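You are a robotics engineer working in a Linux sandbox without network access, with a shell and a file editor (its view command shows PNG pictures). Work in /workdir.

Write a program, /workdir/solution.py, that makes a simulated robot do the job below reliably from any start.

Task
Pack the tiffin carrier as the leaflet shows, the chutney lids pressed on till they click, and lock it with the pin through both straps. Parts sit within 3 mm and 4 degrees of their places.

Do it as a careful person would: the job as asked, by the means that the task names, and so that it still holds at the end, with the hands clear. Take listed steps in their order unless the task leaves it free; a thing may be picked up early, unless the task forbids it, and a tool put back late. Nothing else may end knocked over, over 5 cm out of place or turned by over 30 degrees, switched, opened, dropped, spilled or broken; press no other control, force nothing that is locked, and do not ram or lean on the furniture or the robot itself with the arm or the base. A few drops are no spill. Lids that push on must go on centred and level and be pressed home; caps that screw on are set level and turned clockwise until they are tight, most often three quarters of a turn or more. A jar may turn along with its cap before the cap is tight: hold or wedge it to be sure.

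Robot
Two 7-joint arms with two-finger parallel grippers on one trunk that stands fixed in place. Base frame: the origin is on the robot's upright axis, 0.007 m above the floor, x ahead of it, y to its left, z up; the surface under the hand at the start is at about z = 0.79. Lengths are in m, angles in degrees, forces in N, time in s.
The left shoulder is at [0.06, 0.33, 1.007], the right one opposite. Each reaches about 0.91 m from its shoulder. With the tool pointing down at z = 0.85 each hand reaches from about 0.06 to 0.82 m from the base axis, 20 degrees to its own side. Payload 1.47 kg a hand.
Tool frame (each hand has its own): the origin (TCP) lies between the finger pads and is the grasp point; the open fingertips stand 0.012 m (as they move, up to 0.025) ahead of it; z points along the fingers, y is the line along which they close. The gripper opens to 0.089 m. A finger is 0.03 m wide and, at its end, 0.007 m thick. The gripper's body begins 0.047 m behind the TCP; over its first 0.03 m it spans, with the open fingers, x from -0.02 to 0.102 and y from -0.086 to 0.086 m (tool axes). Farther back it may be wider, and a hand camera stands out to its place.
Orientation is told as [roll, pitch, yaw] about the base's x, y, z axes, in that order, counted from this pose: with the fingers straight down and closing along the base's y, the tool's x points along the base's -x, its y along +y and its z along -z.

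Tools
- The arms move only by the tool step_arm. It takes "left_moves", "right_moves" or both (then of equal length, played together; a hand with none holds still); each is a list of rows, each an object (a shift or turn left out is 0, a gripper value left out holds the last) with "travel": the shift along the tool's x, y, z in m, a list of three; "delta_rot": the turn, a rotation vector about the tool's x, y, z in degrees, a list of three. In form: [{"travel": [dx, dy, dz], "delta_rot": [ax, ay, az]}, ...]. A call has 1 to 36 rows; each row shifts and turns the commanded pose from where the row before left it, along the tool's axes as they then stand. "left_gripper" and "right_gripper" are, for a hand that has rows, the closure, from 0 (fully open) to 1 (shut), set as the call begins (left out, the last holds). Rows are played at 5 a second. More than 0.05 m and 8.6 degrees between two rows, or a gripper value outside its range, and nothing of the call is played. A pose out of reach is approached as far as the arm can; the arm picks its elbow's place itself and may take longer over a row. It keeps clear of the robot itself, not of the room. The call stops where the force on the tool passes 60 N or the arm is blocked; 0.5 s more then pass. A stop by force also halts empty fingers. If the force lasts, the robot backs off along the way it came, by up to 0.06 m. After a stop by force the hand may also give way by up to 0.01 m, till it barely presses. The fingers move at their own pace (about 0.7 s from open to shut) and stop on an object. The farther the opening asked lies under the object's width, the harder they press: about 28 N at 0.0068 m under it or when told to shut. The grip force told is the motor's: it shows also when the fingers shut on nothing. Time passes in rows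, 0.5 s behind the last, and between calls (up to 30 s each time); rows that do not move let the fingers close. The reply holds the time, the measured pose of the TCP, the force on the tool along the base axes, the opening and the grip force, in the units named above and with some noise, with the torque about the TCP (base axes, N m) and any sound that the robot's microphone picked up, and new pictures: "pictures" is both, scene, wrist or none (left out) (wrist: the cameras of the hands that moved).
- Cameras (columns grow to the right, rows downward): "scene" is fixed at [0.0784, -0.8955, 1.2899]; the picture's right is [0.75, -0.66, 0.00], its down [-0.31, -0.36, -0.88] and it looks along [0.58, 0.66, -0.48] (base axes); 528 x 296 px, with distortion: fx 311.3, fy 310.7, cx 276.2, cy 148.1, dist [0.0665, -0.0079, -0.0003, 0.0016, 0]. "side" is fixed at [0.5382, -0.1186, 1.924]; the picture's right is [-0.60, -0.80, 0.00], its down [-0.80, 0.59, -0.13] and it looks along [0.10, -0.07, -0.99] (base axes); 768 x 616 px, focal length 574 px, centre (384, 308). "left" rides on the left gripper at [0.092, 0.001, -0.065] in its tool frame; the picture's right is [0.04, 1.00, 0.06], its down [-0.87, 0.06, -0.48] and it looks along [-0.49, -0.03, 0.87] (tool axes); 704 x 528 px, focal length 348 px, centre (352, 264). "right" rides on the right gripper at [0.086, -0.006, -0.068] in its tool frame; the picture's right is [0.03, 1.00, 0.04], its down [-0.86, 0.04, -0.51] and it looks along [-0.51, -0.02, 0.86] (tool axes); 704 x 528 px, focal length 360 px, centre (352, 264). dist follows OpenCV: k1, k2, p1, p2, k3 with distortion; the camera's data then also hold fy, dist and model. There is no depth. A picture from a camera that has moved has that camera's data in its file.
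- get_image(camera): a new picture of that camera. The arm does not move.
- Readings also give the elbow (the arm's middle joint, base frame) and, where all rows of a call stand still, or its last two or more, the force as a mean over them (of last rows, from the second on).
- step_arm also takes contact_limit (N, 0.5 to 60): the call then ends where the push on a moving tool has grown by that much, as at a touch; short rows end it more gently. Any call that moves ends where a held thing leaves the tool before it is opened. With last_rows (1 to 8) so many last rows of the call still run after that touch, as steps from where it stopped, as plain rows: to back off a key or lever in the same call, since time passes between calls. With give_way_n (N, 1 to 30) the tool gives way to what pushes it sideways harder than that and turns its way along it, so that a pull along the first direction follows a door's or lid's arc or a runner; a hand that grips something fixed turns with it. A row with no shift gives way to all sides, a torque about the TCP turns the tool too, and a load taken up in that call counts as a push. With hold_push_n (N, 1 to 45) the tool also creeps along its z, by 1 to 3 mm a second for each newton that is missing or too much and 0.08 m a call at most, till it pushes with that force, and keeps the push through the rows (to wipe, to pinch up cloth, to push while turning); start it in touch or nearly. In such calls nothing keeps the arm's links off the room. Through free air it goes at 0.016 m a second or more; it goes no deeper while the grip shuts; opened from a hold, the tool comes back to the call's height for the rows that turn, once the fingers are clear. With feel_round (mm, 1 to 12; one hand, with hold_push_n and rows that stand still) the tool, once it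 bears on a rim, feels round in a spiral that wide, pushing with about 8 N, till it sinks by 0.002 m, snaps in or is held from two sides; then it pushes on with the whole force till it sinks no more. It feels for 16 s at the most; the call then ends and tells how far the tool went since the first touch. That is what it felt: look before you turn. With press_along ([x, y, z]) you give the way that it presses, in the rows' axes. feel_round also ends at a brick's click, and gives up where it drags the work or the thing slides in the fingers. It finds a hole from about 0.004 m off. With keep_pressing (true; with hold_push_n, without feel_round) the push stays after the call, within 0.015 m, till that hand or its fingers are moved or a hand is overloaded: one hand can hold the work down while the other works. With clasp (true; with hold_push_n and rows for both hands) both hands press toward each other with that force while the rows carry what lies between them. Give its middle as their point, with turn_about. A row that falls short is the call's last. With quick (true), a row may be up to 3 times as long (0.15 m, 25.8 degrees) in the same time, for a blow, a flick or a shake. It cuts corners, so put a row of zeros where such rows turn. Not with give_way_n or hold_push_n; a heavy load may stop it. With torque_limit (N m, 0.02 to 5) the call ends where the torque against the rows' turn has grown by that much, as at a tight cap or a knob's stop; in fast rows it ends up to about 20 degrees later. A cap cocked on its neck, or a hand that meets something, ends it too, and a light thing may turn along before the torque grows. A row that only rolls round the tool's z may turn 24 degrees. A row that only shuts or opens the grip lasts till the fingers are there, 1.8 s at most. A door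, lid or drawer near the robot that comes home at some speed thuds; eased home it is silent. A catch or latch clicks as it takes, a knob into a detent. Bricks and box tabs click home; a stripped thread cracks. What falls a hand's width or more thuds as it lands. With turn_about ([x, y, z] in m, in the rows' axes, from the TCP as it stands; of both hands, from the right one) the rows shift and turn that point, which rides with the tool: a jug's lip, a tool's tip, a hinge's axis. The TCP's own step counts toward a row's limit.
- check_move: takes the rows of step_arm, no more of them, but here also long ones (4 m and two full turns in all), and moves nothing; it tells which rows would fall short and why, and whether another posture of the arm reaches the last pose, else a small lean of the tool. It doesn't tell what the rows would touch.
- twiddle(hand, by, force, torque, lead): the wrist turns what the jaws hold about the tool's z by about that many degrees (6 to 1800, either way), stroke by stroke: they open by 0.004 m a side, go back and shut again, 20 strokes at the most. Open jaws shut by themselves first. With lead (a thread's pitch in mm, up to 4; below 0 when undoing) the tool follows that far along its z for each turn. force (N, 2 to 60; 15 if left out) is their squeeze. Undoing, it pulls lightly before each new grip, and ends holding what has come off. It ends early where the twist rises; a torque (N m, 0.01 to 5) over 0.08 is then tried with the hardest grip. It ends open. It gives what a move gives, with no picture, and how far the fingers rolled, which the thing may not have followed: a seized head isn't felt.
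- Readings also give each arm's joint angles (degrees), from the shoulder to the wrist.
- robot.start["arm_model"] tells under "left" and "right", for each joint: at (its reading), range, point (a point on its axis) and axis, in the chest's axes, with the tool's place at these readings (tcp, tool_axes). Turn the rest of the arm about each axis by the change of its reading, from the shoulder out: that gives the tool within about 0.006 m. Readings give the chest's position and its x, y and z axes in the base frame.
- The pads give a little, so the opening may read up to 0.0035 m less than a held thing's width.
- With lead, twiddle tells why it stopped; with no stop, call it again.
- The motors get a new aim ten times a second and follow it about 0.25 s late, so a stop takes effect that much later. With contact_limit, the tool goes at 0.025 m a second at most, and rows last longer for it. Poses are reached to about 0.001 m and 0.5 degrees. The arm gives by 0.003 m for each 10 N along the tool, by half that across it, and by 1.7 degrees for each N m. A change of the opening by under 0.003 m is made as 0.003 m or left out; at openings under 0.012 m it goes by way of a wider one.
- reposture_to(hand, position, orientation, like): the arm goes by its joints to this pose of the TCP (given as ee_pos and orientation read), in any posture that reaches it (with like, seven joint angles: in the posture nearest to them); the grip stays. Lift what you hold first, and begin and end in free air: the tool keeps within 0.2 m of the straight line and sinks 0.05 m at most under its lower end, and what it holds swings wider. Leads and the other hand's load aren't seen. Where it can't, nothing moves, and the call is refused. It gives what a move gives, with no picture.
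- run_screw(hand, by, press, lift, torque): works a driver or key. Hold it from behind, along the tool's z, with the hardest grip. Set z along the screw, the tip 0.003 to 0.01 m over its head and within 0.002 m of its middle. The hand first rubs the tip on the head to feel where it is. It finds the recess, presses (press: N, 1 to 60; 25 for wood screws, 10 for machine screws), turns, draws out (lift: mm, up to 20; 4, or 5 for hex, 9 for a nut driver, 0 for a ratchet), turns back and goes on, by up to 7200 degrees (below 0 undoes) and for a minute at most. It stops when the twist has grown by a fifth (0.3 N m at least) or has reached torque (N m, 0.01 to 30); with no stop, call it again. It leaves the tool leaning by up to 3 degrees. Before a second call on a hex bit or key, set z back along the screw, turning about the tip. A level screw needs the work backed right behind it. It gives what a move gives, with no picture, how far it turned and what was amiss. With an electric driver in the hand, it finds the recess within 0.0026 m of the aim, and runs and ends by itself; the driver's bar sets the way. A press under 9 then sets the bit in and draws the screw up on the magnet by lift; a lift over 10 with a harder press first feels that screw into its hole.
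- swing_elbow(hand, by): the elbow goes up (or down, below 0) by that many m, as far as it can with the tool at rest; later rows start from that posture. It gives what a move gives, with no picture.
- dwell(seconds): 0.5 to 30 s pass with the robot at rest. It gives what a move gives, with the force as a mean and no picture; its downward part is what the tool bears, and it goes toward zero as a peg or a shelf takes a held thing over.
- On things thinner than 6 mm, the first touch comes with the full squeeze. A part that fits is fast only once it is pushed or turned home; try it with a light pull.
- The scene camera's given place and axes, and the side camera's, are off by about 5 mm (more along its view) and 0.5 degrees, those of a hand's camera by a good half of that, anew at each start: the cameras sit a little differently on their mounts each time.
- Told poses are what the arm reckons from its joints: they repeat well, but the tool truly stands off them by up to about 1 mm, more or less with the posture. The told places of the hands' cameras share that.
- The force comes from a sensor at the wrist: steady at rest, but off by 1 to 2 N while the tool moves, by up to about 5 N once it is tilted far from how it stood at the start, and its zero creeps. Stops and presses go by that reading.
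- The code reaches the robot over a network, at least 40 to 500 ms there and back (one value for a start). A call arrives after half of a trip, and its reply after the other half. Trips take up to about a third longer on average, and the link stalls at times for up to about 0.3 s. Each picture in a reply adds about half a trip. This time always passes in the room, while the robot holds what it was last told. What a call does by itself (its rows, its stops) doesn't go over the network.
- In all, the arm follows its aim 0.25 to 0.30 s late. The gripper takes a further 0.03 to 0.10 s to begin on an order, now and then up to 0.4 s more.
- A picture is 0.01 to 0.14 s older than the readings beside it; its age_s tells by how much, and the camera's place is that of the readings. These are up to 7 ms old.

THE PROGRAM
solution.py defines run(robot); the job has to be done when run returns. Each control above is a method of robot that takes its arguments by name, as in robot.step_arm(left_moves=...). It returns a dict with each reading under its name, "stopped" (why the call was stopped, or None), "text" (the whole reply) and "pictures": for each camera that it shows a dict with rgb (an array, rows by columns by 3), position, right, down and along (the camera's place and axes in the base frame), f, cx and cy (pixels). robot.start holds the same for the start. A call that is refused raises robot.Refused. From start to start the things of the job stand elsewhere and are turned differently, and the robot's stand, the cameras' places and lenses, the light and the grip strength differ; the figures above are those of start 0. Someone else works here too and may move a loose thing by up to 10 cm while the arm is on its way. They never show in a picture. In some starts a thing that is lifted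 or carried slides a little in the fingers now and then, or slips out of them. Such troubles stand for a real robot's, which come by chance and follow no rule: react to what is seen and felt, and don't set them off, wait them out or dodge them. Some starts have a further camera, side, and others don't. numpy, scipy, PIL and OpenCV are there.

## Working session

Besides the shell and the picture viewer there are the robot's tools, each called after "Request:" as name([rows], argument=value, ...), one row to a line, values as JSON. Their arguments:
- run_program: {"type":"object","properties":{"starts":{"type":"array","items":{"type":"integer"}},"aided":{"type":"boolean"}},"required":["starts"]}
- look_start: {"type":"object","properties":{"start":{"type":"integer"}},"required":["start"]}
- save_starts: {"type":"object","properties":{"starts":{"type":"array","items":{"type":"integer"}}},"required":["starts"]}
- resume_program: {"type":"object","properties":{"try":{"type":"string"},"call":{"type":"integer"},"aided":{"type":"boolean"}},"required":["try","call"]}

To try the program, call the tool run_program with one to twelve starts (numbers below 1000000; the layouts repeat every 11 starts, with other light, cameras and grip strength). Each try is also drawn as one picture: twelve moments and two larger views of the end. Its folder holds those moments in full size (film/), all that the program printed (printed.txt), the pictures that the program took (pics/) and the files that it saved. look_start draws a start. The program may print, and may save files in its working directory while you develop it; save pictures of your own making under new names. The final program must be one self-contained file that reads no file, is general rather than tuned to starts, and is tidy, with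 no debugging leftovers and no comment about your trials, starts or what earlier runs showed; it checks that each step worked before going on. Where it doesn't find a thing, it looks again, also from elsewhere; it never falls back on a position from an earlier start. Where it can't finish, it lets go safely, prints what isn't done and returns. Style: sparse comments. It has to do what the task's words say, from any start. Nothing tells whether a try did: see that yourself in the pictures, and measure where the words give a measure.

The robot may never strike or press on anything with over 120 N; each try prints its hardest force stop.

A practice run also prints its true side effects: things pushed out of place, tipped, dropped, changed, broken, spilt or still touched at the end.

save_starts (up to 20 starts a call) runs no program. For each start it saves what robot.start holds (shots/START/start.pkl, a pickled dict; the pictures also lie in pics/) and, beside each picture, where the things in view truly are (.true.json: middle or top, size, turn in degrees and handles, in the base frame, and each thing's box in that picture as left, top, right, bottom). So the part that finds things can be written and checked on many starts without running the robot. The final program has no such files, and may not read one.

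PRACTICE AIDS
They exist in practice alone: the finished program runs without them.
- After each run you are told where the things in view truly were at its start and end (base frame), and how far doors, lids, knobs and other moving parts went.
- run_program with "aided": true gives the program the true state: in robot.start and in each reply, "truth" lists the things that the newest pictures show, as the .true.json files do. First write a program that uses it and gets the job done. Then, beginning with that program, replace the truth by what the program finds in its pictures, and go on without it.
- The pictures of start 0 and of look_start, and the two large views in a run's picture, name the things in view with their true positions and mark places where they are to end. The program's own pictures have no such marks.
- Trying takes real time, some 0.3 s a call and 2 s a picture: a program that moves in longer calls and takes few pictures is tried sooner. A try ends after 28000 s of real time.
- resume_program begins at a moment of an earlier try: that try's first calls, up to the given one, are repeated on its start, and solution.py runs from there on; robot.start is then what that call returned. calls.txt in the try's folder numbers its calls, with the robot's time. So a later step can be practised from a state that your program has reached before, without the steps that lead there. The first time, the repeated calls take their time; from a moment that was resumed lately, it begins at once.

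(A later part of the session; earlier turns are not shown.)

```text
56.7 left survey [0.6191 0.0198 1.0997] err [-0.9 -0.2 -0.3] [-0.1  0.1  0. ] F [0.2, 0.0, 0.3] M [-0.03, 0.07, 0.05] w 0.0887 0.1  
62.8 left cal [0.5502 0.1732 0.9168] err [ 0.2  0.2 -0.2] [0.1 0.  0.1] F [-0.1, -0.6, 0.2] M [0.07, -0.02, 0.01] w 0.0887 0.1  {'left_mean force': [-0.09, -0.19, 0.26]}
66.4 left cal [0.5506 0.174  0.917 ] err [0.6 1.  0. ] [0.2 0.  0.1] F [0.1, 0.0, 0.0] M [0.0, 0.0, 0.01] w 0.0887 0.1  {'left_mean force': [0.22, 0.09, 0.01]}
70.2 left cal [0.5501 0.1723 0.9168] err [ 0.1 -0.7 -0.2] [-0.2 -0.2  0.2] F [0.0, -0.3, -0.1] M [0.04, 0.0, 0.0] w 0.0887 0.0  {'left_mean force': [-0.1, -0.12, -0.12]}
73.9 left cal [0.5499 0.1735 0.9174] err [-0.1  0.5  0.4] [-0.2  0.2 -0.3] F [0.1, -0.1, -0.2] M [0.01, 0.02, 0.0] w 0.0887 0.1  {'left_mean force': [0.04, -0.1, -0.12]}
78.9 left tiffin lid [0.5235 0.1733 0.8865] err [ 0.3 -0.2 -0.5] [ 0.2 -0.2  0.3] F [0.6, 0.0, 0.5] M [0.0, 0.1, 0.03] w 0.0887 0.0  {'left_mean force': [0.62, -0.15, 0.45]}
81.8 left idli [0.529  0.4521 0.8874] err [0.3 0.4 0.4] [ 0.1  0.1 -0.2] F [0.3, 0.0, 0.3] M [-0.01, 0.06, 0.03] w 0.0887 0.1  {'left_mean force': [0.34, 0.36, 0.11]}
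84.3 left  [0.4196 0.3591 1.1196] err [-0.4 -0.9 -0.4] [0.1 0.1 0.3] F [-0.2, 0.4, -0.5] M [-0.06, -0.02, 0.01] w 0.0887 0.1

start 3: the program ran to its end; ended at 77 s after 47 calls; force stops 0; side effects: none; picture: runs/007_start3/film.png
truly, at the start (base frame, m): tiffin frame middle [0.71, -0.216, 0.847], turned -95.0 degrees; tiffin tin middle [0.563, -0.045, 0.807], turned 160.0 degrees; tiffin tin middle [0.75, -0.053, 0.807], turned 155.0 degrees; idli middle [0.686, 0.21, 0.797], turned 124.0 degrees; idli middle [0.625, 0.262, 0.797], turned -81.0 degrees; idli middle [0.622, 0.19, 0.797], turned 80.0 degrees; mint chutney pot middle [0.595, -0.439, 0.795], turned 145.0 degrees; tomato chutney pot middle [0.551, -0.563, 0.795], turned -160.0 degrees; tiffin lid middle [0.516, -0.23, 0.808], turned -67.0 degrees; locking pin middle [0.708, -0.471, 0.787], turned -145.0 degrees; chutney pot lid middle [0.484, -0.359, 0.787], turned -161.0 degrees; chutney pot lid middle [0.463, -0.476, 0.787], turned 139.0 degrees; steel idli dish middle [0.649, 0.211, 0.792], turned 172.0 degrees
truly, at the end (base frame, m): tiffin frame middle [0.71, -0.216, 0.847], turned -95.0 degrees; tiffin tin middle [0.563, -0.045, 0.807], turned 160.0 degrees; tiffin tin middle [0.75, -0.053, 0.807], turned 155.0 degrees; idli middle [0.686, 0.21, 0.797], turned 124.0 degrees; idli middle [0.625, 0.262, 0.797], turned -81.0 degrees; idli middle [0.622, 0.19, 0.797], turned 80.0 degrees; mint chutney pot middle [0.595, -0.439, 0.795], turned 145.0 degrees; tomato chutney pot middle [0.551, -0.563, 0.795], turned -160.0 degrees; tiffin lid middle [0.516, -0.23, 0.808], turned -67.0 degrees; locking pin middle [0.708, -0.471, 0.787], turned -145.0 degrees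; chutney pot lid middle [0.484, -0.359, 0.787], turned -161.0 degrees; chutney pot lid middle [0.463, -0.476, 0.787], turned 139.0 degrees; steel idli dish middle [0.649, 0.211, 0.792], turned 172.0 degrees
  {'right_mean force': [-0.11, 0.25, 0.08]}
36.2 right tiffin frame [ 0.7047 -0.1958  0.992 ] err [ 0.4 -0.3  0.1] [-0.1  0.3  0. ] F [-0.1, 0.0, 0.2] M [-0.01, 0.0, 0.01] w 0.0888 0.0  {'right_mean force': [0.22, -0.04, 0.22]}
38.7 right locking pin [ 0.702  -0.4505  0.97  ] err [-0.1 -0.4  0. ] [ 0.2 -0.1  0.1] F [-0.1, 0.2, 0.3] M [-0.03, 0.0, 0.0] w 0.0888 0.1  {'right_mean force': [-0.09, -0.24, 0.37]}
40.5 right mint chutney pot [ 0.5886 -0.4176  0.9694] err [-0.2  0.6 -0.6] [-0.3 -0.1 -0.1] F [0.0, 0.4, 0.2] M [-0.06, 0.02, -0.02] w 0.0888 0.1  {'right_mean force': [-0.42, 0.25, 0.14]}
42.3 right chutney pot lid [ 0.4676 -0.3961  0.9698] err [ 0.1  0.5 -0.2] [ 0.   0.1 -0.1] F [0.2, -0.1, -0.1] M [0.01, 0.03, 0.01] w 0.0888 0.0  {'right_mean force': [-0.55, 0.04, 0.06]}
44.0 right  [ 0.4198 -0.3612  1.1212] err [-0.2 -1.2  1.2] [ 0.  -0.3  0.2] F [0.1, -0.1, 0.3] M [0.01, 0.03, 0.0] w 0.0888 0.1  
45.8 left survey [0.6198 0.4212 1.101 ] err [-0.2  1.2  1. ] [ 0.2 -0.1  0.3] F [-0.7, 0.4, 0.3] M [-0.06, -0.06, -0.04] w 0.0888 0.0  
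48.0 left survey [0.6796 0.2196 1.1   ] err [-0.4 -0.4  0. ] [ 0.1 -0.1 -0.2] F [-0.7, 0.2, 0.1] M [-0.03, -0.07, -0.02] w 0.0888 0.0  
50.2 left survey [0.62   0.0194 1.1003] err [ 0.  -0.6  0.3] [-0.1  0.1 -0.1] F [-0.5, 0.4, 0.3] M [-0.05, -0.02, -0.05] w 0.0888 0.1  
56.4 left cal [ 0.5628 -0.0446  0.9999] err [-0.2  0.4 -0.1] [-0.2 -0.1 -0.1] F [-0.2, 0.0, 0.1] M [0.01, -0.02, -0.01] w 0.0888 0.1  {'left_mean force': [0.01, 0.03, 0.13]}
59.9 left cal [ 0.5635 -0.0446  1.0002] err [0.5 0.4 0.2] [-0.   0.1  0.2] F [-0.1, -0.2, 0.3] M [0.03, -0.01, 0.0] w 0.0888 0.1  {'left_mean force': [-0.06, -0.2, 0.32]}
63.3 left cal [ 0.5626 -0.0457  0.9999] err [-0.4 -0.7 -0.1] [ 0.2  0.1 -0.3] F [-0.2, -0.1, 0.2] M [0.02, -0.02, 0.0] w 0.0888 0.0  {'left_mean force': [-0.11, 0.04, 0.18]}
66.7 left cal [ 0.563  -0.0442  0.9997] err [ 0.   0.8 -0.3] [ 0.  -0.1  0.2] F [0.0, 0.0, 0.2] M [0.01, 0.0, -0.01] w 0.0888 0.0  {'left_mean force': [-0.08, -0.02, 0.15]}
72.0 left tiffin lid [ 0.4821 -0.1849  0.97  ] err [ 0.2 -0.5  0. ] [ 0.   0.  -0.2] F [-0.2, 0.0, 0.3] M [0.01, -0.02, 0.0] w 0.0888 0.0  {'left_mean force': [-0.37, -0.17, 0.39]}
75.2 left idli [0.5882 0.2341 0.9701] err [-0.6  0.7  0.1] [-0.  -0.2 -0.2] F [-0.2, -0.2, 0.1] M [0.02, -0.02, -0.01] w 0.0888 0.0  {'left_mean force': [-0.33, 0.41, 0.19]}
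77.2 left  [0.4197 0.3592 1.1208] err [-0.3 -0.8  0.8] [ 0.1 -0.3  0.4] F [0.1, 0.4, -0.1] M [-0.05, 0.01, 0.0] w 0.0888 0.1

start 4: the program ran to its end; ended at 77 s after 47 calls; force stops 0; side effects: none; picture: runs/007_start4/film.png
truly, at the start (base frame, m): tiffin frame middle [0.753, -0.176, 0.769], turned -128.0 degrees; tiffin tin middle [0.592, -0.011, 0.733], turned 169.0 degrees; tiffin tin middle [0.575, -0.238, 0.733], turned -175.0 degrees; idli middle [0.773, 0.207, 0.723], turned 17.0 degrees; idli middle [0.684, 0.241, 0.723], turned 97.0 degrees; idli middle [0.705, 0.183, 0.723], turned -104.0 degrees; mint chutney pot middle [0.61, -0.404, 0.722], turned 178.0 degrees; tomato chutney pot middle [0.627, -0.473, 0.722], turned 167.0 degrees; tiffin lid middle [0.76, 0.014, 0.734], turned -72.0 degrees; locking pin middle [0.725, -0.43, 0.714], turned -58.0 degrees; chutney pot lid middle [0.477, -0.396, 0.714], turned 169.0 degrees; chutney pot lid middle [0.527, -0.483, 0.714], turned 166.0 degrees; cream cleaner middle [0.485, -0.674, 0.813], turned 62.0 degrees
truly, at the end (base frame, m): tiffin frame middle [0.753, -0.176, 0.769], turned -128.0 degrees; tiffin tin middle [0.592, -0.011, 0.733], turned 169.0 degrees; tiffin tin middle [0.575, -0.238, 0.733], turned -175.0 degrees; idli middle [0.773, 0.207, 0.723], turned 17.0 degrees; idli middle [0.684, 0.241, 0.723], turned 97.0 degrees; idli middle [0.705, 0.183, 0.723], turned -104.0 degrees; mint chutney pot middle [0.61, -0.404, 0.722], turned 178.0 degrees; tomato chutney pot middle [0.627, -0.473, 0.722], turned 167.0 degrees; tiffin lid middle [0.76, 0.014, 0.734], turned -72.0 degrees; locking pin middle [0.725, -0.43, 0.714], turned -58.0 degrees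; chutney pot lid middle [0.477, -0.396, 0.714], turned 169.0 degrees; chutney pot lid middle [0.527, -0.483, 0.714], turned 166.0 degrees
 M [0.01, -0.02, 0.0] w 0.0887 0.0  {'right_mean force': [-0.06, 0.01, 0.16]}
36.5 right tiffin frame [ 0.75   -0.1691  0.9174] err [-0.5  0.3 -0.8] [-0.1  0.1  0. ] F [0.1, -0.3, 0.1] M [0.03, 0.04, 0.02] w 0.0887 0.0  {'right_mean force': [0.36, -0.17, -0.01]}
39.0 right locking pin [ 0.7172 -0.4214  0.899 ] err [0.5 0.5 0. ] [-0.1 -0.1  0.2] F [0.1, -0.2, 0.0] M [0.02, 0.02, 0.01] w 0.0887 0.0  {'right_mean force': [0.14, -0.77, 0.03]}
40.8 right mint chutney pot [ 0.6016 -0.3958  0.8988] err [-0.   0.2 -0.2] [ 0.2  0.1 -0.2] F [0.1, -0.1, 0.2] M [0.01, 0.01, 0.0] w 0.0887 0.1  {'right_mean force': [-0.51, 0.03, 0.18]}
42.6 right chutney pot lid [ 0.4944 -0.4307  0.8989] err [-0.1 -0.1 -0.1] [-0.2 -0.1  0.3] F [0.1, -0.2, 0.1] M [0.03, 0.01, 0.0] w 0.0887 0.0  {'right_mean force': [-0.48, -0.3, 0.13]}
44.7 right  [ 0.4206 -0.3604  1.1196] err [ 0.6 -0.4 -0.4] [ 0.2 -0.1 -0.1] F [0.6, -0.2, -0.2] M [0.04, 0.09, 0.01] w 0.0887 0.0  
46.5 left survey [0.6196 0.4209 1.1   ] err [-0.4  0.9  0. ] [ 0.3 -0.   0. ] F [-0.1, 0.4, 1.5] M [-0.02, 0.11, -0.03] w 0.0887 0.1  
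48.7 left survey [0.6805 0.2197 1.1009] err [ 0.5 -0.3  0.9] [-0.3 -0.   0.1] F [-0.2, 0.3, 1.1] M [-0.02, 0.05, -0.02] w 0.0887 0.0  
50.8 left survey [0.62   0.0188 1.0999] err [ 0.  -1.2 -0.1] [0.1 0.2 0.2] F [-0.3, 0.2, 1.5] M [0.0, 0.09, -0.02] w 0.0887 0.2  
57.0 left cal [ 0.5928 -0.0098  0.9293] err [0.8 1.2 0.3] [ 0.2 -0.3  0.2] F [0.1, -0.1, 0.4] M [0.01, 0.02, 0.0] w 0.0887 0.1  {'left_mean force': [0.1, -0.1, 0.46]}
60.4 left cal [ 0.5926 -0.0105  0.9297] err [0.6 0.5 0.7] [-0.3  0.  -0.1] F [0.2, 0.0, 0.3] M [0.0, 0.03, 0.0] w 0.0887 0.2  {'left_mean force': [0.2, 0.0, 0.3]}
63.9 left cal [ 0.592  -0.0109  0.9286] err [ 0.   0.1 -0.4] [-0.   0.2 -0.2] F [-0.1, -0.2, 0.2] M [0.03, -0.01, 0.0] w 0.0887 0.2  {'left_mean force': [0.07, -0.05, 0.1]}
67.3 left cal [ 0.5918 -0.011   0.9283] err [-0.2  0.  -0.7] [ 0.  -0.2  0.2] F [0.2, -0.1, 0.1] M [0.02, 0.02, 0.01] w 0.0887 0.0  {'left_mean force': [0.15, -0.05, 0.16]}
71.9 left tiffin lid [0.7161 0.0444 0.8992] err [-0.1  0.3  0.2] [ 0.   0.1 -0.1] F [-0.2, -0.3, 0.6] M [0.05, -0.01, 0.01] w 0.0887 0.1  {'left_mean force': [-0.25, -0.22, 0.58]}
74.2 left idli [0.6699 0.2284 0.8993] err [-1.  -0.6  0.3] [-0.  -0.2 -0. ] F [-0.1, 0.0, 0.8] M [0.01, 0.02, 0.0] w 0.0887 0.1  {'left_mean force': [-0.31, 0.2, 0.54]}
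76.6 left  [0.4211 0.3592 1.1197] err [ 1.1 -0.8 -0.3] [ 0.1 -0.2  0.2] F [0.3, 0.1, -0.2] M [-0.03, 0.04, 0.0] w 0.0887 0.1

start 5: the program ran to its end; ended at 83 s after 47 calls; force stops 0; side effects: none; picture: runs/007_start5/film.png
truly, at the start (base frame, m): tiffin frame middle [0.741, -0.159, 0.762], turned -117.0 degrees; tiffin tin middle [0.612, 0.008, 0.729], turned 159.0 degrees; tiffin tin middle [0.604, -0.183, 0.729], turned -160.0 degrees; idli middle [0.756, 0.255, 0.72], turned 164.0 degrees; idli middle [0.69, 0.275, 0.72], turned 163.0 degrees; idli middle [0.683, 0.215, 0.72], turned 13.0 degrees; mint chutney pot middle [0.663, -0.266, 0.718], turned -179.0 degrees; tomato chutney pot middle [0.637, -0.416, 0.718], turned 178.0 degrees; tiffin lid middle [0.82, 0.052, 0.729], turned -102.0 degrees; locking pin middle [0.789, -0.339, 0.711], turned -124.0 degrees; chutney pot lid middle [0.609, -0.311, 0.711], turned 144.0 degrees; chutney pot lid middle [0.552, -0.423, 0.711], turned 157.0 degrees; steel idli dish middle [0.711, 0.241, 0.716], turned -179.0 degrees
truly, at the end (base frame, m): tiffin frame middle [0.741, -0.159, 0.762], turned -117.0 degrees; tiffin tin middle [0.612, 0.008, 0.729], turned 159.0 degrees; tiffin tin middle [0.604, -0.183, 0.729], turned -160.0 degrees; idli middle [0.756, 0.255, 0.72], turned 164.0 degrees; idli middle [0.69, 0.275, 0.72], turned 163.0 degrees; idli middle [0.683, 0.215, 0.72], turned 13.0 degrees; mint chutney pot middle [0.663, -0.266, 0.718], turned -179.0 degrees; tomato chutney pot middle [0.637, -0.416, 0.718], turned 178.0 degrees; tiffin lid middle [0.82, 0.052, 0.729], turned -102.0 degrees; locking pin middle [0.789, -0.339, 0.711], turned -124.0 degrees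; chutney pot lid middle [0.609, -0.311, 0.711], turned 144.0 degrees; chutney pot lid middle [0.552, -0.423, 0.711], turned 157.0 degrees
0.0  {'right_mean force': [0.0, -0.18, 0.22]}
40.2 right tiffin frame [ 0.7212 -0.168   0.913 ] err [-0.4 -0.3 -0.3] [ 0.2  0.  -0.1] F [0.1, -0.4, 0.1] M [0.04, 0.02, 0.01] w 0.0888 0.0  {'right_mean force': [-0.06, -0.12, 0.03]}
42.4 right locking pin [ 0.761  -0.3416  0.8956] err [-0.2 -0.3 -0.4] [0.1 0.3 0. ] F [0.1, -0.5, 0.5] M [0.06, 0.03, 0.02] w 0.0888 0.0  {'right_mean force': [0.15, -0.45, 0.43]}
44.7 right mint chutney pot [ 0.6356 -0.2709  0.8954] err [-0.1  0.6 -0.6] [ 0.  -0.3 -0.2] F [-0.3, -0.3, 0.6] M [0.03, -0.02, 0.01] w 0.0888 0.1  {'right_mean force': [-0.55, -0.23, 0.32]}
46.8 right chutney pot lid [ 0.5528 -0.3679  0.8967] err [ 0.1 -0.2  0.7] [-0.2  0.   0.1] F [0.3, -0.3, -0.1] M [0.04, 0.05, 0.01] w 0.0888 0.0  {'right_mean force': [-0.35, -0.66, -0.02]}
49.2 right  [ 0.4204 -0.3601  1.1204] err [ 0.4 -0.1  0.4] [ 0.1 -0.   0. ] F [-0.9, -0.7, 0.3] M [0.11, -0.1, 0.0] w 0.0888 0.0  
51.1 left survey [0.6193 0.4213 1.0999] err [-0.7  1.3 -0.1] [0.1 0.4 0.1] F [-0.3, -0.2, -0.1] M [0.0, -0.05, 0.08] w 0.0888 0.1  
53.6 left survey [0.6813 0.2189 1.1001] err [ 1.3 -1.1  0.1] [ 0.3 -0.5  0.2] F [-0.4, -0.1, -0.1] M [-0.02, -0.06, 0.05] w 0.0888 0.1  
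56.0 left survey [0.6192 0.0198 1.1013] err [-0.8 -0.2  1.3] [-0.2  0.1 -0.1] F [-0.4, 0.0, -0.3] M [-0.02, -0.07, 0.06] w 0.0888 0.0  
62.2 left cal [0.612  0.0086 0.9262] err [0.  0.6 0.2] [ 0.1  0.1 -0. ] F [-0.5, 0.1, 0.0] M [-0.02, -0.07, -0.01] w 0.0888 0.1  {'left_mean force': [-0.43, 0.03, -0.02]}
65.9 left cal [0.6122 0.008  0.9267] err [0.2 0.  0.7] [-0.1 -0.1 -0.1] F [-0.2, -0.1, -0.1] M [0.02, -0.03, -0.01] w 0.0888 0.0  {'left_mean force': [-0.2, -0.21, -0.14]}
69.6 left cal [0.612  0.0083 0.9254] err [ 0.   0.3 -0.6] [-0.1  0.1 -0. ] F [-0.4, -0.2, 0.0] M [0.03, -0.05, -0.01] w 0.0888 0.0  {'left_mean force': [-0.22, -0.2, -0.08]}
73.2 left cal [0.6117 0.0078 0.9264] err [-0.3 -0.2  0.4] [ 0.1 -0.2  0.2] F [-0.2, -0.1, 0.0] M [0.02, -0.02, -0.01] w 0.0888 0.1  {'left_mean force': [-0.4, -0.14, 0.14]}
78.1 left tiffin lid [0.7673 0.0565 0.8957] err [ 0.2  0.1 -0.3] [-0.1 -0.1 -0. ] F [-0.4, -0.1, 0.0] M [0.01, -0.06, 0.03] w 0.0888 0.0  {'left_mean force': [-0.31, -0.07, 0.06]}
80.5 left idli [0.6566 0.2412 0.8965] err [-0.5  0.4  0.5] [ 0.1 -0.  -0. ] F [-0.3, -0.1, 0.0] M [0.0, -0.04, 0.03] w 0.0888 0.1  {'left_mean force': [-0.71, 0.12, 0.04]}
83.2 left  [0.4208 0.3599 1.1198] err [ 0.8 -0.1 -0.2] [-0.2  0.1  0. ] F [-0.4, 0.1, 0.0] M [-0.01, -0.07, -0.01] w 0.0888 0.0

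start 6: the program ran to its end; ended at 75 s after 47 calls; force stops 0; side effects: none; picture: runs/007_start6/film.png
truly, at the start (base frame, m): tiffin frame middle [0.755, -0.191, 0.753], turned -112.0 degrees; tiffin tin middle [0.596, 0.001, 0.72], turned 178.0 degrees; tiffin tin middle [0.57, -0.218, 0.72], turned -179.0 degrees; idli middle [0.693, 0.196, 0.711], turned 54.0 degrees; idli middle [0.643, 0.234, 0.711], turned 10.0 degrees; idli middle [0.612, 0.185, 0.711], turned 51.0 degrees; mint chutney pot middle [0.592, -0.477, 0.71], turned 156.0 degrees; tomato chutney pot middle [0.609, -0.349, 0.71], turned -174.0 degrees; tiffin lid middle [0.758, 0.026, 0.721], turned -88.0 degrees; locking pin middle [0.746, -0.346, 0.703], turned -117.0 degrees; chutney pot lid middle [0.504, -0.377, 0.703], turned 165.0 degrees; chutney pot lid middle [0.5, -0.483, 0.703], turned 150.0 degrees; steel idli dish middle [0.652, 0.2, 0.707], turned 160.0 degrees
truly, at the end (base frame, m): tiffin frame middle [0.755, -0.191, 0.753], turned -112.0 degrees; tiffin tin middle [0.596, 0.001, 0.72], turned 178.0 degrees; tiffin tin middle [0.57, -0.218, 0.72], turned -179.0 degrees; idli middle [0.693, 0.196, 0.711], turned 54.0 degrees; idli middle [0.643, 0.234, 0.711], turned 10.0 degrees; idli middle [0.612, 0.185, 0.711], turned 51.0 degrees; mint chutney pot middle [0.592, -0.477, 0.71], turned 156.0 degrees; tomato chutney pot middle [0.609, -0.349, 0.71], turned -174.0 degrees; tiffin lid middle [0.758, 0.026, 0.721], turned -88.0 degrees; locking pin middle [0.746, -0.346, 0.703], turned -117.0 degrees; chutney pot lid middle [0.504, -0.377, 0.703], turned 165.0 degrees; chutney pot lid middle [0.5, -0.483, 0.703], turned 150.0 degrees
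0.0888 0.1  {'right_mean force': [-0.16, 0.1, -0.13]}
36.2 right tiffin frame [ 0.6995 -0.1921  0.9102] err [-0.1 -0.6  0.6] [-0.2  0.1 -0.2] F [-0.1, 0.2, 0.0] M [-0.03, -0.01, 0.0] w 0.0888 0.0  {'right_mean force': [0.05, 0.12, 0.01]}
38.1 right locking pin [ 0.69   -0.3362  0.8872] err [ 0.   0.2 -0.8] [ 0.2 -0.   0.1] F [-0.1, 0.0, -0.2] M [-0.01, -0.02, -0.01] w 0.0888 0.1  {'right_mean force': [-0.09, -0.3, -0.14]}
40.3 right mint chutney pot [ 0.5398 -0.4541  0.8879] err [-0.2 -0.1 -0.1] [ 0.3 -0.1  0.1] F [0.0, 0.2, 0.0] M [-0.04, 0.02, 0.01] w 0.0888 0.1  {'right_mean force': [-0.34, -0.01, 0.03]}
42.0 right chutney pot lid [ 0.4489 -0.409   0.8883] err [-0.1  0.5  0.3] [-0.3 -0.2 -0.4] F [0.3, 0.0, -0.1] M [-0.01, 0.03, 0.01] w 0.0888 0.0  {'right_mean force': [-0.3, 0.19, -0.13]}
44.1 right  [ 0.4212 -0.3602  1.1211] err [ 1.2 -0.2  1.1] [-0.   0.2  0.4] F [-0.1, 0.2, 0.0] M [-0.05, -0.01, -0.01] w 0.0888 0.0  
45.9 left survey [0.6199 0.4197 1.0997] err [-0.1 -0.3 -0.3] [-0.1  0.  -0.2] F [0.1, 0.5, 0.4] M [-0.07, 0.03, -0.01] w 0.0888 0.0  
48.0 left survey [0.6805 0.2196 1.0992] err [ 0.5 -0.4 -0.8] [-0.3 -0.   0.1] F [0.5, 0.5, -0.1] M [-0.07, 0.06, 0.0] w 0.0888 0.1  
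50.1 left survey [0.6198 0.02   1.1   ] err [-0.2  0.   0. ] [0.1 0.3 0.1] F [0.4, 0.2, -0.2] M [-0.02, 0.04, 0.02] w 0.0888 0.1  
56.0 left cal [0.5975 0.0015 0.9178] err [ 1.5  0.5 -0.2] [ 0.2 -0.1  0. ] F [-0.1, 0.1, 0.2] M [-0.01, -0.01, -0.02] w 0.0888 0.1  {'left_mean force': [-0.02, 0.18, -0.01]}
59.4 left cal [0.5953 0.0014 0.918 ] err [-0.7  0.4  0. ] [ 0.  -0.1  0. ] F [0.1, 0.2, 0.0] M [-0.03, 0.0, -0.01] w 0.0888 0.0  {'left_mean force': [0.05, 0.15, -0.09]}
62.7 left cal [0.5967 0.0016 0.9177] err [ 0.7  0.6 -0.3] [-0.1 -0.   0.1] F [0.0, 0.2, -0.3] M [-0.03, -0.01, 0.0] w 0.0888 0.1  {'left_mean force': [0.09, 0.29, -0.22]}
66.1 left cal [5.960e-01 5.000e-04 9.177e-01] err [ 0.  -0.5 -0.3] [ 0.2  0.  -0.1] F [0.3, 0.1, -0.1] M [-0.03, 0.04, 0.0] w 0.0888 0.1  {'left_mean force': [0.19, 0.23, -0.09]}
70.6 left tiffin lid [0.6947 0.029  0.8883] err [-0.4 -0.7  0.3] [-0.2 -0.3 -0.2] F [0.3, 0.0, -0.1] M [-0.02, 0.03, 0.01] w 0.0888 0.0  {'left_mean force': [0.41, 0.09, -0.13]}
72.7 left idli [0.5871 0.1961 0.8882] err [0.1 0.1 0.2] [-0.1  0.2  0. ] F [0.3, 0.1, -0.1] M [-0.03, 0.04, 0.01] w 0.0888 0.1  {'left_mean force': [0.05, 0.28, 0.0]}
75.0 left  [0.4206 0.3587 1.1209] err [ 0.6 -1.3  0.9] [ 0.3 -0.4 -0.1] F [0.4, 0.1, 0.1] M [-0.01, 0.05, 0.0] w 0.0888 0.0

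start 7: the program ran to its end; ended at 74 s after 47 calls; force stops 0; side effects: none; picture: runs/007_start7/film.png
truly, at the start (base frame, m): tiffin frame middle [0.767, -0.07, 0.815], turned -79.0 degrees; tiffin tin middle [0.74, 0.128, 0.78], turned -171.0 degrees; tiffin tin middle [0.604, -0.125, 0.78], turned -162.0 degrees; idli middle [0.683, 0.372, 0.771], turned 49.0 degrees; idli middle [0.64, 0.415, 0.771], turned -89.0 degrees; idli middle [0.62, 0.35, 0.771], turned 86.0 degrees; mint chutney pot middle [0.647, -0.303, 0.769], turned 175.0 degrees; tomato chutney pot middle [0.636, -0.237, 0.769], turned -175.0 degrees; tiffin lid middle [0.559, 0.03, 0.781], turned -95.0 degrees; locking pin middle [0.728, -0.267, 0.762], turned -62.0 degrees; chutney pot lid middle [0.536, -0.251, 0.762], turned -169.0 degrees; chutney pot lid middle [0.646, -0.368, 0.762], turned 149.0 degrees
truly, at the end (base frame, m): tiffin frame middle [0.767, -0.07, 0.815], turned -79.0 degrees; tiffin tin middle [0.74, 0.128, 0.78], turned -171.0 degrees; tiffin tin middle [0.604, -0.125, 0.78], turned -162.0 degrees; idli middle [0.683, 0.372, 0.771], turned 49.0 degrees; idli middle [0.64, 0.415, 0.771], turned -89.0 degrees; idli middle [0.62, 0.35, 0.771], turned 86.0 degrees; mint chutney pot middle [0.647, -0.303, 0.769], turned 175.0 degrees; tomato chutney pot middle [0.636, -0.237, 0.769], turned -175.0 degrees; tiffin lid middle [0.559, 0.03, 0.781], turned -95.0 degrees; locking pin middle [0.728, -0.267, 0.762], turned -62.0 degrees; chutney pot lid middle [0.536, -0.251, 0.762], turned -169.0 degrees; chutney pot lid middle [0.646, -0.368, 0.762], turned 149.0 degrees; steel idli dish middle [0.645, 0.368, 0.767], turned 163.0 degrees
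M [0.0, 0.0, 0.01] w 0.0888 0.0  {'right_mean force': [-0.1, 0.1, 0.1]}
34.8 right tiffin frame [ 0.7514 -0.0709  0.9719] err [0.  0.8 0.2] [-0.1  0.2 -0.1] F [0.1, 0.1, 0.2] M [-0.01, 0.02, 0.0] w 0.0888 0.1  {'right_mean force': [0.03, 0.1, 0.22]}
37.0 right locking pin [ 0.7063 -0.2661  0.9466] err [ 0.3 -0.6 -0.4] [ 0.4 -0.2  0.3] F [0.0, 0.1, 0.2] M [-0.01, 0.01, 0.0] w 0.0888 0.1  {'right_mean force': [-0.1, -0.34, 0.25]}
38.6 right mint chutney pot [ 0.625  -0.2999  0.9464] err [-0.1  0.6 -0.6] [-0.1 -0.  -0.1] F [0.1, 0.2, 0.1] M [-0.03, 0.03, 0.0] w 0.0888 0.1  {'right_mean force': [-0.61, -0.01, 0.08]}
40.2 right chutney pot lid [ 0.5691 -0.307   0.9469] err [-0.  -0.2 -0.1] [-0.1  0.1 -0.2] F [-0.2, 0.3, 0.2] M [-0.03, -0.01, -0.01] w 0.0888 0.2  {'right_mean force': [-0.3, 0.09, 0.15]}
42.2 right  [ 0.4196 -0.3598  1.1199] err [-0.4  0.2 -0.1] [ 0.1 -0.3 -0.1] F [-0.3, 0.0, 0.2] M [0.0, -0.04, 0.0] w 0.0888 0.1  
44.0 left survey [0.6201 0.4213 1.0996] err [ 0.1  1.3 -0.4] [0.2 0.1 0.5] F [0.6, -0.2, -0.6] M [0.01, -0.02, 0.07] w 0.0888 0.0  
46.0 left survey [0.6784 0.2187 1.1011] err [-1.6 -1.3  1.1] [ 0.1 -0.1 -0.2] F [-0.1, -0.1, -0.3] M [0.0, -0.07, 0.05] w 0.0888 0.0  
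48.0 left survey [0.6202 0.0203 1.1012] err [0.2 0.3 1.2] [-0.2 -0.3 -0.1] F [0.4, 0.0, -0.6] M [-0.01, -0.05, 0.04] w 0.0888 0.0  
54.0 left cal [0.5583 0.0303 0.9769] err [-0.7  0.3 -0.1] [-0.2  0.3  0.2] F [-0.4, -0.1, -0.1] M [0.02, -0.05, 0.0] w 0.0888 0.0  {'left_mean force': [-0.21, 0.11, -0.17]}
57.4 left cal [0.5593 0.0303 0.9764] err [ 0.3  0.3 -0.6] [ 0.2  0.  -0.1] F [-0.2, 0.1, -0.4] M [-0.01, -0.03, 0.01] w 0.0888 0.1  {'left_mean force': [-0.1, -0.04, -0.25]}
60.8 left cal [0.5595 0.03   0.9774] err [0.5 0.  0.4] [ 0.   0.  -0.1] F [-0.2, 0.3, -0.2] M [-0.05, -0.04, 0.01] w 0.0888 0.1  {'left_mean force': [0.04, 0.0, -0.17]}
64.2 left cal [0.5591 0.0299 0.9778] err [ 0.1 -0.1  0.8] [ 0.  -0.1 -0.1] F [-0.2, 0.1, -0.1] M [-0.02, -0.03, 0.01] w 0.0888 0.0  {'left_mean force': [-0.12, -0.05, -0.19]}
69.0 left tiffin lid [0.5325 0.0429 0.9467] err [ 0.3  0.1 -0.3] [0.1 0.  0.1] F [-0.1, 0.1, 0.0] M [-0.02, -0.03, 0.0] w 0.0888 0.1  {'left_mean force': [0.08, -0.05, -0.18]}
71.7 left idli [0.6178 0.3737 0.9458] err [-0.6 -0.  -1.2] [-0.4 -0.  -0.1] F [0.2, 0.0, -0.3] M [0.0, 0.0, 0.03] w 0.0888 0.1  {'left_mean force': [0.17, 0.6, -0.24]}
73.7 left  [0.4196 0.3587 1.119 ] err [-0.4 -1.3 -1. ] [ 0.4 -0.4  0.2] F [0.0, 0.1, -0.7] M [-0.03, 0.0, 0.01] w 0.0888 0.1

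start 8: the program ran to its end; ended at 75 s after 47 calls; force stops 0; side effects: none; picture: runs/007_start8/film.png
truly, at the start (base frame, m): tiffin frame middle [0.778, -0.014, 0.864], turned -102.0 degrees; tiffin tin middle [0.574, 0.039, 0.823], turned 174.0 degrees; tiffin tin middle [0.593, -0.124, 0.823], turned -160.0 degrees; idli middle [0.617, 0.376, 0.812], turned 39.0 degrees; idli middle [0.556, 0.449, 0.812], turned -40.0 degrees; idli middle [0.541, 0.373, 0.812], turned 152.0 degrees; mint chutney pot middle [0.649, -0.372, 0.811], turned -175.0 degrees; tomato chutney pot middle [0.659, -0.26, 0.811], turned -178.0 degrees; tiffin lid middle [0.736, 0.177, 0.824], turned -56.0 degrees; locking pin middle [0.775, -0.273, 0.802], turned -126.0 degrees; chutney pot lid middle [0.541, -0.259, 0.803], turned 164.0 degrees; chutney pot lid middle [0.554, -0.4, 0.803], turned -164.0 degrees
truly, at the end (base frame, m): tiffin frame middle [0.778, -0.014, 0.864], turned -102.0 degrees; tiffin tin middle [0.574, 0.039, 0.823], turned 174.0 degrees; tiffin tin middle [0.593, -0.124, 0.823], turned -160.0 degrees; idli middle [0.617, 0.376, 0.812], turned 39.0 degrees; idli middle [0.556, 0.449, 0.812], turned -40.0 degrees; idli middle [0.541, 0.373, 0.812], turned 152.0 degrees; mint chutney pot middle [0.649, -0.372, 0.811], turned -175.0 degrees; tomato chutney pot middle [0.659, -0.26, 0.811], turned -178.0 degrees; tiffin lid middle [0.736, 0.177, 0.824], turned -56.0 degrees; locking pin middle [0.775, -0.273, 0.802], turned -126.0 degrees; chutney pot lid middle [0.541, -0.259, 0.803], turned 164.0 degrees; chutney pot lid middle [0.554, -0.4, 0.803], turned -164.0 degrees; steel idli dish middle [0.565, 0.4, 0.808], turned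 177.0 degrees
0  {'right_mean force': [-0.07, -0.24, -0.12]}
35.8 right tiffin frame [ 0.7509 -0.0372  1.0054] err [-0.7  0.2 -0.1] [-0.3 -0.  -0.2] F [-0.6, -0.5, 0.3] M [0.06, -0.07, 0.0] w 0.0887 0.1  {'right_mean force': [-0.3, -0.33, 0.36]}
38.3 right locking pin [ 0.758  -0.2838  0.9854] err [ 1.  -0.5 -0.6] [ 0.2 -0.2  0.1] F [-0.5, -0.2, 0.1] M [0.03, -0.08, -0.01] w 0.0887 0.1  {'right_mean force': [-0.6, -0.81, 0.01]}
40.3 right mint chutney pot [ 0.6297 -0.3795  0.9858] err [ 0.  -0.  -0.2] [-0.1  0.  -0. ] F [-0.5, -0.4, 0.2] M [0.05, -0.06, 0.01] w 0.0887 0.1  {'right_mean force': [-0.72, -0.56, -0.02]}
42.2 right chutney pot lid [ 0.529  -0.3384  0.987 ] err [ 0.2 -0.   1. ] [-0.1  0.1 -0.2] F [-0.4, -0.4, 0.0] M [0.07, -0.06, 0.01] w 0.0887 0.0  {'right_mean force': [-0.79, -0.18, 0.15]}
43.9 right  [ 0.4203 -0.3605  1.1196] err [ 0.3 -0.5 -0.4] [ 0.3 -0.3  0.4] F [-0.2, -0.3, -0.5] M [0.04, -0.04, -0.01] w 0.0887 0.0  
45.8 left survey [0.6194 0.4204 1.0999] err [-0.6  0.4 -0.1] [0.2 0.1 0.2] F [-0.2, -0.1, -0.4] M [0.02, -0.04, 0.01] w 0.0887 0.1  
48.0 left survey [0.6802 0.2197 1.1005] err [ 0.2 -0.3  0.5] [ 0.  -0.3  0.1] F [-0.4, -0.3, -0.4] M [0.04, -0.05, 0.01] w 0.0887 0.1  
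50.0 left survey [0.6203 0.0204 1.1009] err [0.3 0.4 0.9] [ 0.1  0.1 -0. ] F [-0.1, 0.1, -0.6] M [0.0, -0.03, -0.01] w 0.0887 0.0  
56.1 left cal [0.574  0.0396 1.0157] err [ 0.   0.6 -0.3] [-0.3  0.2  0. ] F [0.0, 0.3, -0.2] M [-0.04, 0.0, 0.0] w 0.0887 0.0  {'left_mean force': [-0.12, 0.04, -0.25]}
59.6 left cal [0.574  0.039  1.0158] err [ 0.   0.  -0.2] [ 0.3 -0.1 -0.1] F [-0.1, 0.2, -0.4] M [-0.03, -0.01, 0.01] w 0.0887 0.1  {'left_mean force': [0.17, 0.31, -0.28]}
63.1 left cal [0.574  0.0395 1.0157] err [ 0.   0.5 -0.3] [-0.2  0.1  0.1] F [-0.3, 0.2, -0.6] M [-0.02, -0.03, -0.01] w 0.0887 0.1  {'left_mean force': [-0.2, 0.16, -0.56]}
66.5 left cal [0.5738 0.0394 1.0159] err [-0.2  0.4 -0.1] [-0.1 -0.2 -0.1] F [0.1, 0.3, -0.4] M [-0.03, 0.02, 0.0] w 0.0887 0.1  {'left_mean force': [-0.12, 0.18, -0.4]}
71.0 left tiffin lid [0.6848 0.1945 0.9862] err [ 0.1 -0.4  0.2] [ 0.1  0.1 -0. ] F [0.0, 0.2, -0.3] M [-0.04, 0.0, -0.01] w 0.0887 0.2  {'left_mean force': [0.04, 0.15, -0.56]}
73.5 left idli [0.5164 0.3979 0.9861] err [-0.6 -0.3  0.1] [0.2 0.1 0. ] F [0.1, 0.0, -0.4] M [0.01, 0.01, -0.01] w 0.0887 0.1  {'left_mean force': [-0.41, 0.46, -0.44]}
75.2 left  [0.4206 0.3599 1.1199] err [ 0.6 -0.1 -0.1] [-0.1 -0.2 -0.1] F [0.1, 0.6, -0.6] M [-0.07, 0.03, -0.01] w 0.0887 0.1

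start 9: the program ran to its end; ended at 85 s after 47 calls; force stops 0; side effects: none; picture: runs/007_start9/film.png
truly, at the start (base frame, m): tiffin frame middle [0.751, -0.21, 0.774], turned -88.0 degrees; tiffin tin middle [0.573, -0.045, 0.738], turned 165.0 degrees; tiffin tin middle [0.555, -0.228, 0.738], turned 153.0 degrees; idli middle [0.795, 0.188, 0.728], turned -155.0 degrees; idli middle [0.735, 0.226, 0.728], turned 47.0 degrees; idli middle [0.737, 0.135, 0.728], turned -96.0 degrees; mint chutney pot middle [0.576, -0.515, 0.727], turned 178.0 degrees; tomato chutney pot middle [0.493, -0.339, 0.727], turned 149.0 degrees; tiffin lid middle [0.774, -0.037, 0.739], turned -84.0 degrees; locking pin middle [0.713, -0.412, 0.719], turned -101.0 degrees; chutney pot lid middle [0.593, -0.394, 0.72], turned -149.0 degrees; chutney pot lid middle [0.495, -0.47, 0.72], turned 129.0 degrees; steel tumbler middle [0.588, 0.165, 0.761], turned -79.0 degrees; washing-up liquid middle [0.413, -0.685, 0.821], turned -56.0 degrees; steel idli dish middle [0.75, 0.176, 0.724], turned 170.0 degrees
truly, at the end (base frame, m): tiffin frame middle [0.751, -0.21, 0.774], turned -88.0 degrees; tiffin tin middle [0.573, -0.045, 0.738], turned 165.0 degrees; tiffin tin middle [0.555, -0.228, 0.738], turned 153.0 degrees; idli middle [0.795, 0.188, 0.728], turned -155.0 degrees; idli middle [0.735, 0.226, 0.728], turned 47.0 degrees; idli middle [0.737, 0.135, 0.728], turned -96.0 degrees; mint chutney pot middle [0.576, -0.515, 0.727], turned 178.0 degrees; tomato chutney pot middle [0.493, -0.339, 0.727], turned 149.0 degrees; tiffin lid middle [0.774, -0.037, 0.739], turned -84.0 degrees; locking pin middle [0.713, -0.412, 0.719], turned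 -101.0 degrees; chutney pot lid middle [0.593, -0.394, 0.72], turned -149.0 degrees; chutney pot lid middle [0.495, -0.47, 0.72], turned 129.0 degrees; steel tumbler middle [0.588, 0.165, 0.761], turned -79.0 degrees
.1  {'right_mean force': [-0.13, 0.24, 0.02]}
40.6 right tiffin frame [ 0.7057 -0.2097  0.9301] err [-0.1 -0.5 -1. ] [-0.   0.  -0.1] F [-0.7, -0.1, 0.0] M [0.0, -0.1, 0.01] w 0.0889 0.0  {'right_mean force': [-0.41, 0.08, -0.07]}
43.2 right locking pin [ 0.6675 -0.3987  0.9049] err [0.2 0.  0.9] [-0.1 -0.1 -0.2] F [-0.3, 0.1, -0.1] M [-0.01, -0.05, 0.0] w 0.0889 0.2  {'right_mean force': [-0.43, -0.35, -0.02]}
45.6 right mint chutney pot [ 0.5341 -0.4923  0.9039] err [-0.2 -0.2 -0.1] [-0.1  0.2  0.2] F [-0.3, -0.3, 0.0] M [0.05, -0.06, 0.02] w 0.0889 0.0  {'right_mean force': [-0.96, -0.25, -0.02]}
47.6 right chutney pot lid [ 0.4997 -0.4155  0.9049] err [ 0.1 -0.5  0.9] [ 0.1 -0.2 -0. ] F [-0.5, -0.3, -0.2] M [0.05, -0.09, 0.02] w 0.0889 0.0  {'right_mean force': [-0.85, 0.17, -0.18]}
50.0 right  [ 0.4203 -0.3601  1.1195] err [ 0.3 -0.1 -0.5] [ 0.1 -0.1  0.2] F [-0.5, 0.1, -0.4] M [0.0, -0.08, 0.0] w 0.0889 0.1  
51.9 left survey [0.6201 0.4202 1.0997] err [ 0.1  0.2 -0.3] [ 0.   0.1 -0. ] F [-0.7, 0.6, 1.9] M [-0.07, 0.09, -0.05] w 0.0889 0.1  
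54.4 left survey [0.68   0.2198 1.1004] err [ 0.  -0.2  0.4] [ 0.2 -0.1 -0. ] F [-0.2, 0.3, 1.6] M [-0.05, 0.09, -0.01] w 0.0889 0.1  
56.8 left survey [0.6194 0.0196 1.1004] err [-0.6 -0.4  0.4] [-0.3  0.3  0.1] F [-0.2, 0.8, 2.3] M [-0.11, 0.17, -0.06] w 0.0889 0.1  
63.4 left cal [ 0.5742 -0.0442  0.9336] err [ 1.2  0.8 -0.4] [ 0.  -0.2  0.1] F [0.2, 0.0, -0.1] M [0.0, 0.04, 0.0] w 0.0889 0.0  {'left_mean force': [0.01, 0.1, 0.18]}
67.2 left cal [ 0.5731 -0.0449  0.9341] err [0.1 0.1 0.1] [0.2 0.  0.2] F [-0.1, 0.2, 0.1] M [-0.03, 0.01, 0.0] w 0.0889 0.0  {'left_mean force': [0.11, 0.19, 0.02]}
71.0 left cal [ 0.5729 -0.045   0.9339] err [-0.1  0.  -0.1] [-0.1 -0.  -0.1] F [-0.1, 0.0, 0.2] M [-0.01, -0.02, -0.01] w 0.0889 0.0  {'left_mean force': [0.01, 0.06, 0.05]}
74.7 left cal [ 0.5733 -0.0452  0.9337] err [ 0.3 -0.2 -0.3] [-0.2 -0.  -0.1] F [0.0, 0.1, -0.1] M [-0.03, 0.01, -0.01] w 0.0889 0.0  {'left_mean force': [0.02, 0.03, 0.05]}
79.7 left tiffin lid [ 0.7251 -0.009   0.9042] err [-0.   0.3  0.2] [ 0.2 -0.3  0.1] F [-0.2, 0.1, 0.5] M [-0.02, -0.01, -0.01] w 0.0889 0.3  {'left_mean force': [0.18, 0.07, 0.37]}
82.3 left idli [0.7008 0.1978 0.9036] err [-0.4  0.9 -0.4] [ 0.   0.1 -0.1] F [0.0, 0.2, 0.7] M [-0.04, 0.02, 0.0] w 0.0889 0.0  {'left_mean force': [-0.38, 0.51, 0.58]}
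85.2 left  [0.4207 0.3595 1.1209] err [ 0.7 -0.5  0.9] [-0.1  0.  -0.1] F [-0.3, 0.1, 0.0] M [-0.02, -0.03, -0.01] w 0.0889 0.1

start 10: the program ran to its end; ended at 76 s after 47 calls; force stops 0; side effects: none; picture: runs/007_start10/film.png
truly, at the start (base frame, m): tiffin frame middle [0.734, -0.198, 0.753], turned -102.0 degrees; tiffin tin middle [0.578, -0.077, 0.716], turned 156.0 degrees; tiffin tin middle [0.571, -0.25, 0.716], turned -173.0 degrees; idli middle [0.716, 0.253, 0.706], turned -74.0 degrees; idli middle [0.656, 0.265, 0.706], turned -41.0 degrees; idli middle [0.64, 0.199, 0.706], turned -3.0 degrees; mint chutney pot middle [0.641, -0.371, 0.704], turned 148.0 degrees; tomato chutney pot middle [0.616, -0.472, 0.704], turned 158.0 degrees; tiffin lid middle [0.746, -0.004, 0.717], turned -60.0 degrees; locking pin middle [0.727, -0.406, 0.697], turned -73.0 degrees; chutney pot lid middle [0.514, -0.345, 0.697], turned 151.0 degrees; chutney pot lid middle [0.494, -0.445, 0.697], turned 150.0 degrees; steel idli dish middle [0.677, 0.226, 0.702], turned 179.0 degrees
truly, at the end (base frame, m): tiffin frame middle [0.734, -0.198, 0.753], turned -102.0 degrees; tiffin tin middle [0.578, -0.077, 0.716], turned 156.0 degrees; tiffin tin middle [0.571, -0.25, 0.716], turned -173.0 degrees; idli middle [0.716, 0.253, 0.706], turned -74.0 degrees; idli middle [0.656, 0.265, 0.706], turned -41.0 degrees; idli middle [0.64, 0.199, 0.706], turned -3.0 degrees; mint chutney pot middle [0.641, -0.371, 0.704], turned 148.0 degrees; tomato chutney pot middle [0.616, -0.472, 0.704], turned 158.0 degrees; tiffin lid middle [0.746, -0.004, 0.717], turned -60.0 degrees; locking pin middle [0.727, -0.406, 0.697], turned -73.0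 degrees; chutney pot lid middle [0.514, -0.345, 0.697], turned 151.0 degrees; chutney pot lid middle [0.494, -0.445, 0.697], turned 150.0 degrees
.0, 0.04, 0.0] w 0.0888 0.1  {'right_mean force': [0.14, -0.04, -0.04]}
37.4 right tiffin frame [ 0.7057 -0.2063  0.9003] err [0.5 0.3 0.2] [ 0.1 -0.2 -0.1] F [0.2, 0.0, -0.1] M [0.0, 0.03, 0.0] w 0.0888 0.1  {'right_mean force': [0.18, 0.04, -0.28]}
39.5 right locking pin [ 0.6905 -0.4053  0.8807] err [-1.1 -0.2 -0.3] [0.2 0.1 0.2] F [0.3, 0.0, -0.4] M [0.0, 0.04, 0.0] w 0.0888 0.0  {'right_mean force': [0.41, -0.47, -0.61]}
41.2 right mint chutney pot [ 0.6064 -0.3712  0.8808] err [ 0.9  0.4 -0.2] [-0.2 -0.3 -0.1] F [0.2, 0.0, -0.2] M [0.0, 0.03, 0.0] w 0.0888 0.1  {'right_mean force': [-0.02, 0.16, -0.33]}
43.1 right chutney pot lid [ 0.4682 -0.3933  0.8819] err [-0.4 -0.4  0.9] [ 0.1  0.1 -0.2] F [0.4, 0.3, -0.1] M [-0.03, 0.06, -0.01] w 0.0888 0.1  {'right_mean force': [-0.05, 0.0, -0.32]}
45.0 right  [ 0.4205 -0.3593  1.1195] err [ 0.5  0.7 -0.5] [-0.  -0.2  0. ] F [0.5, 0.2, -0.5] M [-0.03, 0.07, 0.0] w 0.0888 0.1  
46.7 left survey [0.6196 0.4206 1.1005] err [-0.4  0.6  0.5] [ 0.2 -0.2  0. ] F [2.1, -1.1, 1.1] M [0.15, 0.35, 0.1] w 0.0888 0.1  
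48.8 left survey [0.6808 0.2194 1.1003] err [ 0.8 -0.6  0.3] [-0.3  0.1  0.2] F [1.7, -0.8, 0.8] M [0.12, 0.28, 0.05] w 0.0888 0.0  
50.8 left survey [0.6189 0.0198 1.0989] err [-1.1 -0.2 -1.1] [ 0.2 -0.1 -0.3] F [2.0, -1.4, 1.1] M [0.19, 0.35, 0.12] w 0.0888 0.1  
56.9 left cal [ 0.5782 -0.0761  0.9113] err [0.2 0.9 0.3] [0.2 0.  0.1] F [-0.1, -0.1, 0.1] M [0.01, -0.01, 0.0] w 0.0888 0.1  {'left_mean force': [-0.14, -0.05, -0.04]}
60.1 left cal [ 0.5781 -0.0778  0.9113] err [ 0.1 -0.8  0.3] [-0.   0.2  0.2] F [-0.1, 0.0, -0.1] M [0.0, -0.01, 0.0] w 0.0888 0.0  {'left_mean force': [-0.09, -0.03, -0.04]}
63.4 left cal [ 0.5782 -0.0762  0.9112] err [0.2 0.8 0.2] [-0.2 -0.1  0.3] F [-0.3, 0.0, 0.0] M [-0.01, -0.03, -0.01] w 0.0888 0.1  {'left_mean force': [-0.29, 0.06, 0.09]}
66.7 left cal [ 0.5776 -0.0778  0.9118] err [-0.4 -0.8  0.8] [-0.1 -0.1 -0.1] F [-0.1, 0.1, 0.0] M [-0.02, -0.01, 0.0] w 0.0888 0.1  {'left_mean force': [-0.03, 0.09, -0.12]}
71.2 left tiffin lid [0.7328 0.0055 0.88  ] err [ 0.1 -0.1 -1. ] [ 0.   0.3 -0.1] F [0.5, 0.0, 0.4] M [0.03, 0.09, -0.01] w 0.0888 0.0  {'left_mean force': [0.72, -0.06, 0.53]}
73.5 left idli [0.6551 0.2448 0.8817] err [0.  0.6 0.7] [ 0.2 -0.2 -0.3] F [0.8, -0.4, 0.7] M [0.07, 0.15, 0.01] w 0.0888 0.2  {'left_mean force': [0.6, 0.09, 0.62]}
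75.7 left  [0.4197 0.3594 1.1189] err [-0.3 -0.6 -1.1] [-0.3 -0.4  0.1] F [-0.1, 0.0, -0.4] M [0.01, -0.01, 0.01] w 0.0888 0.0
```

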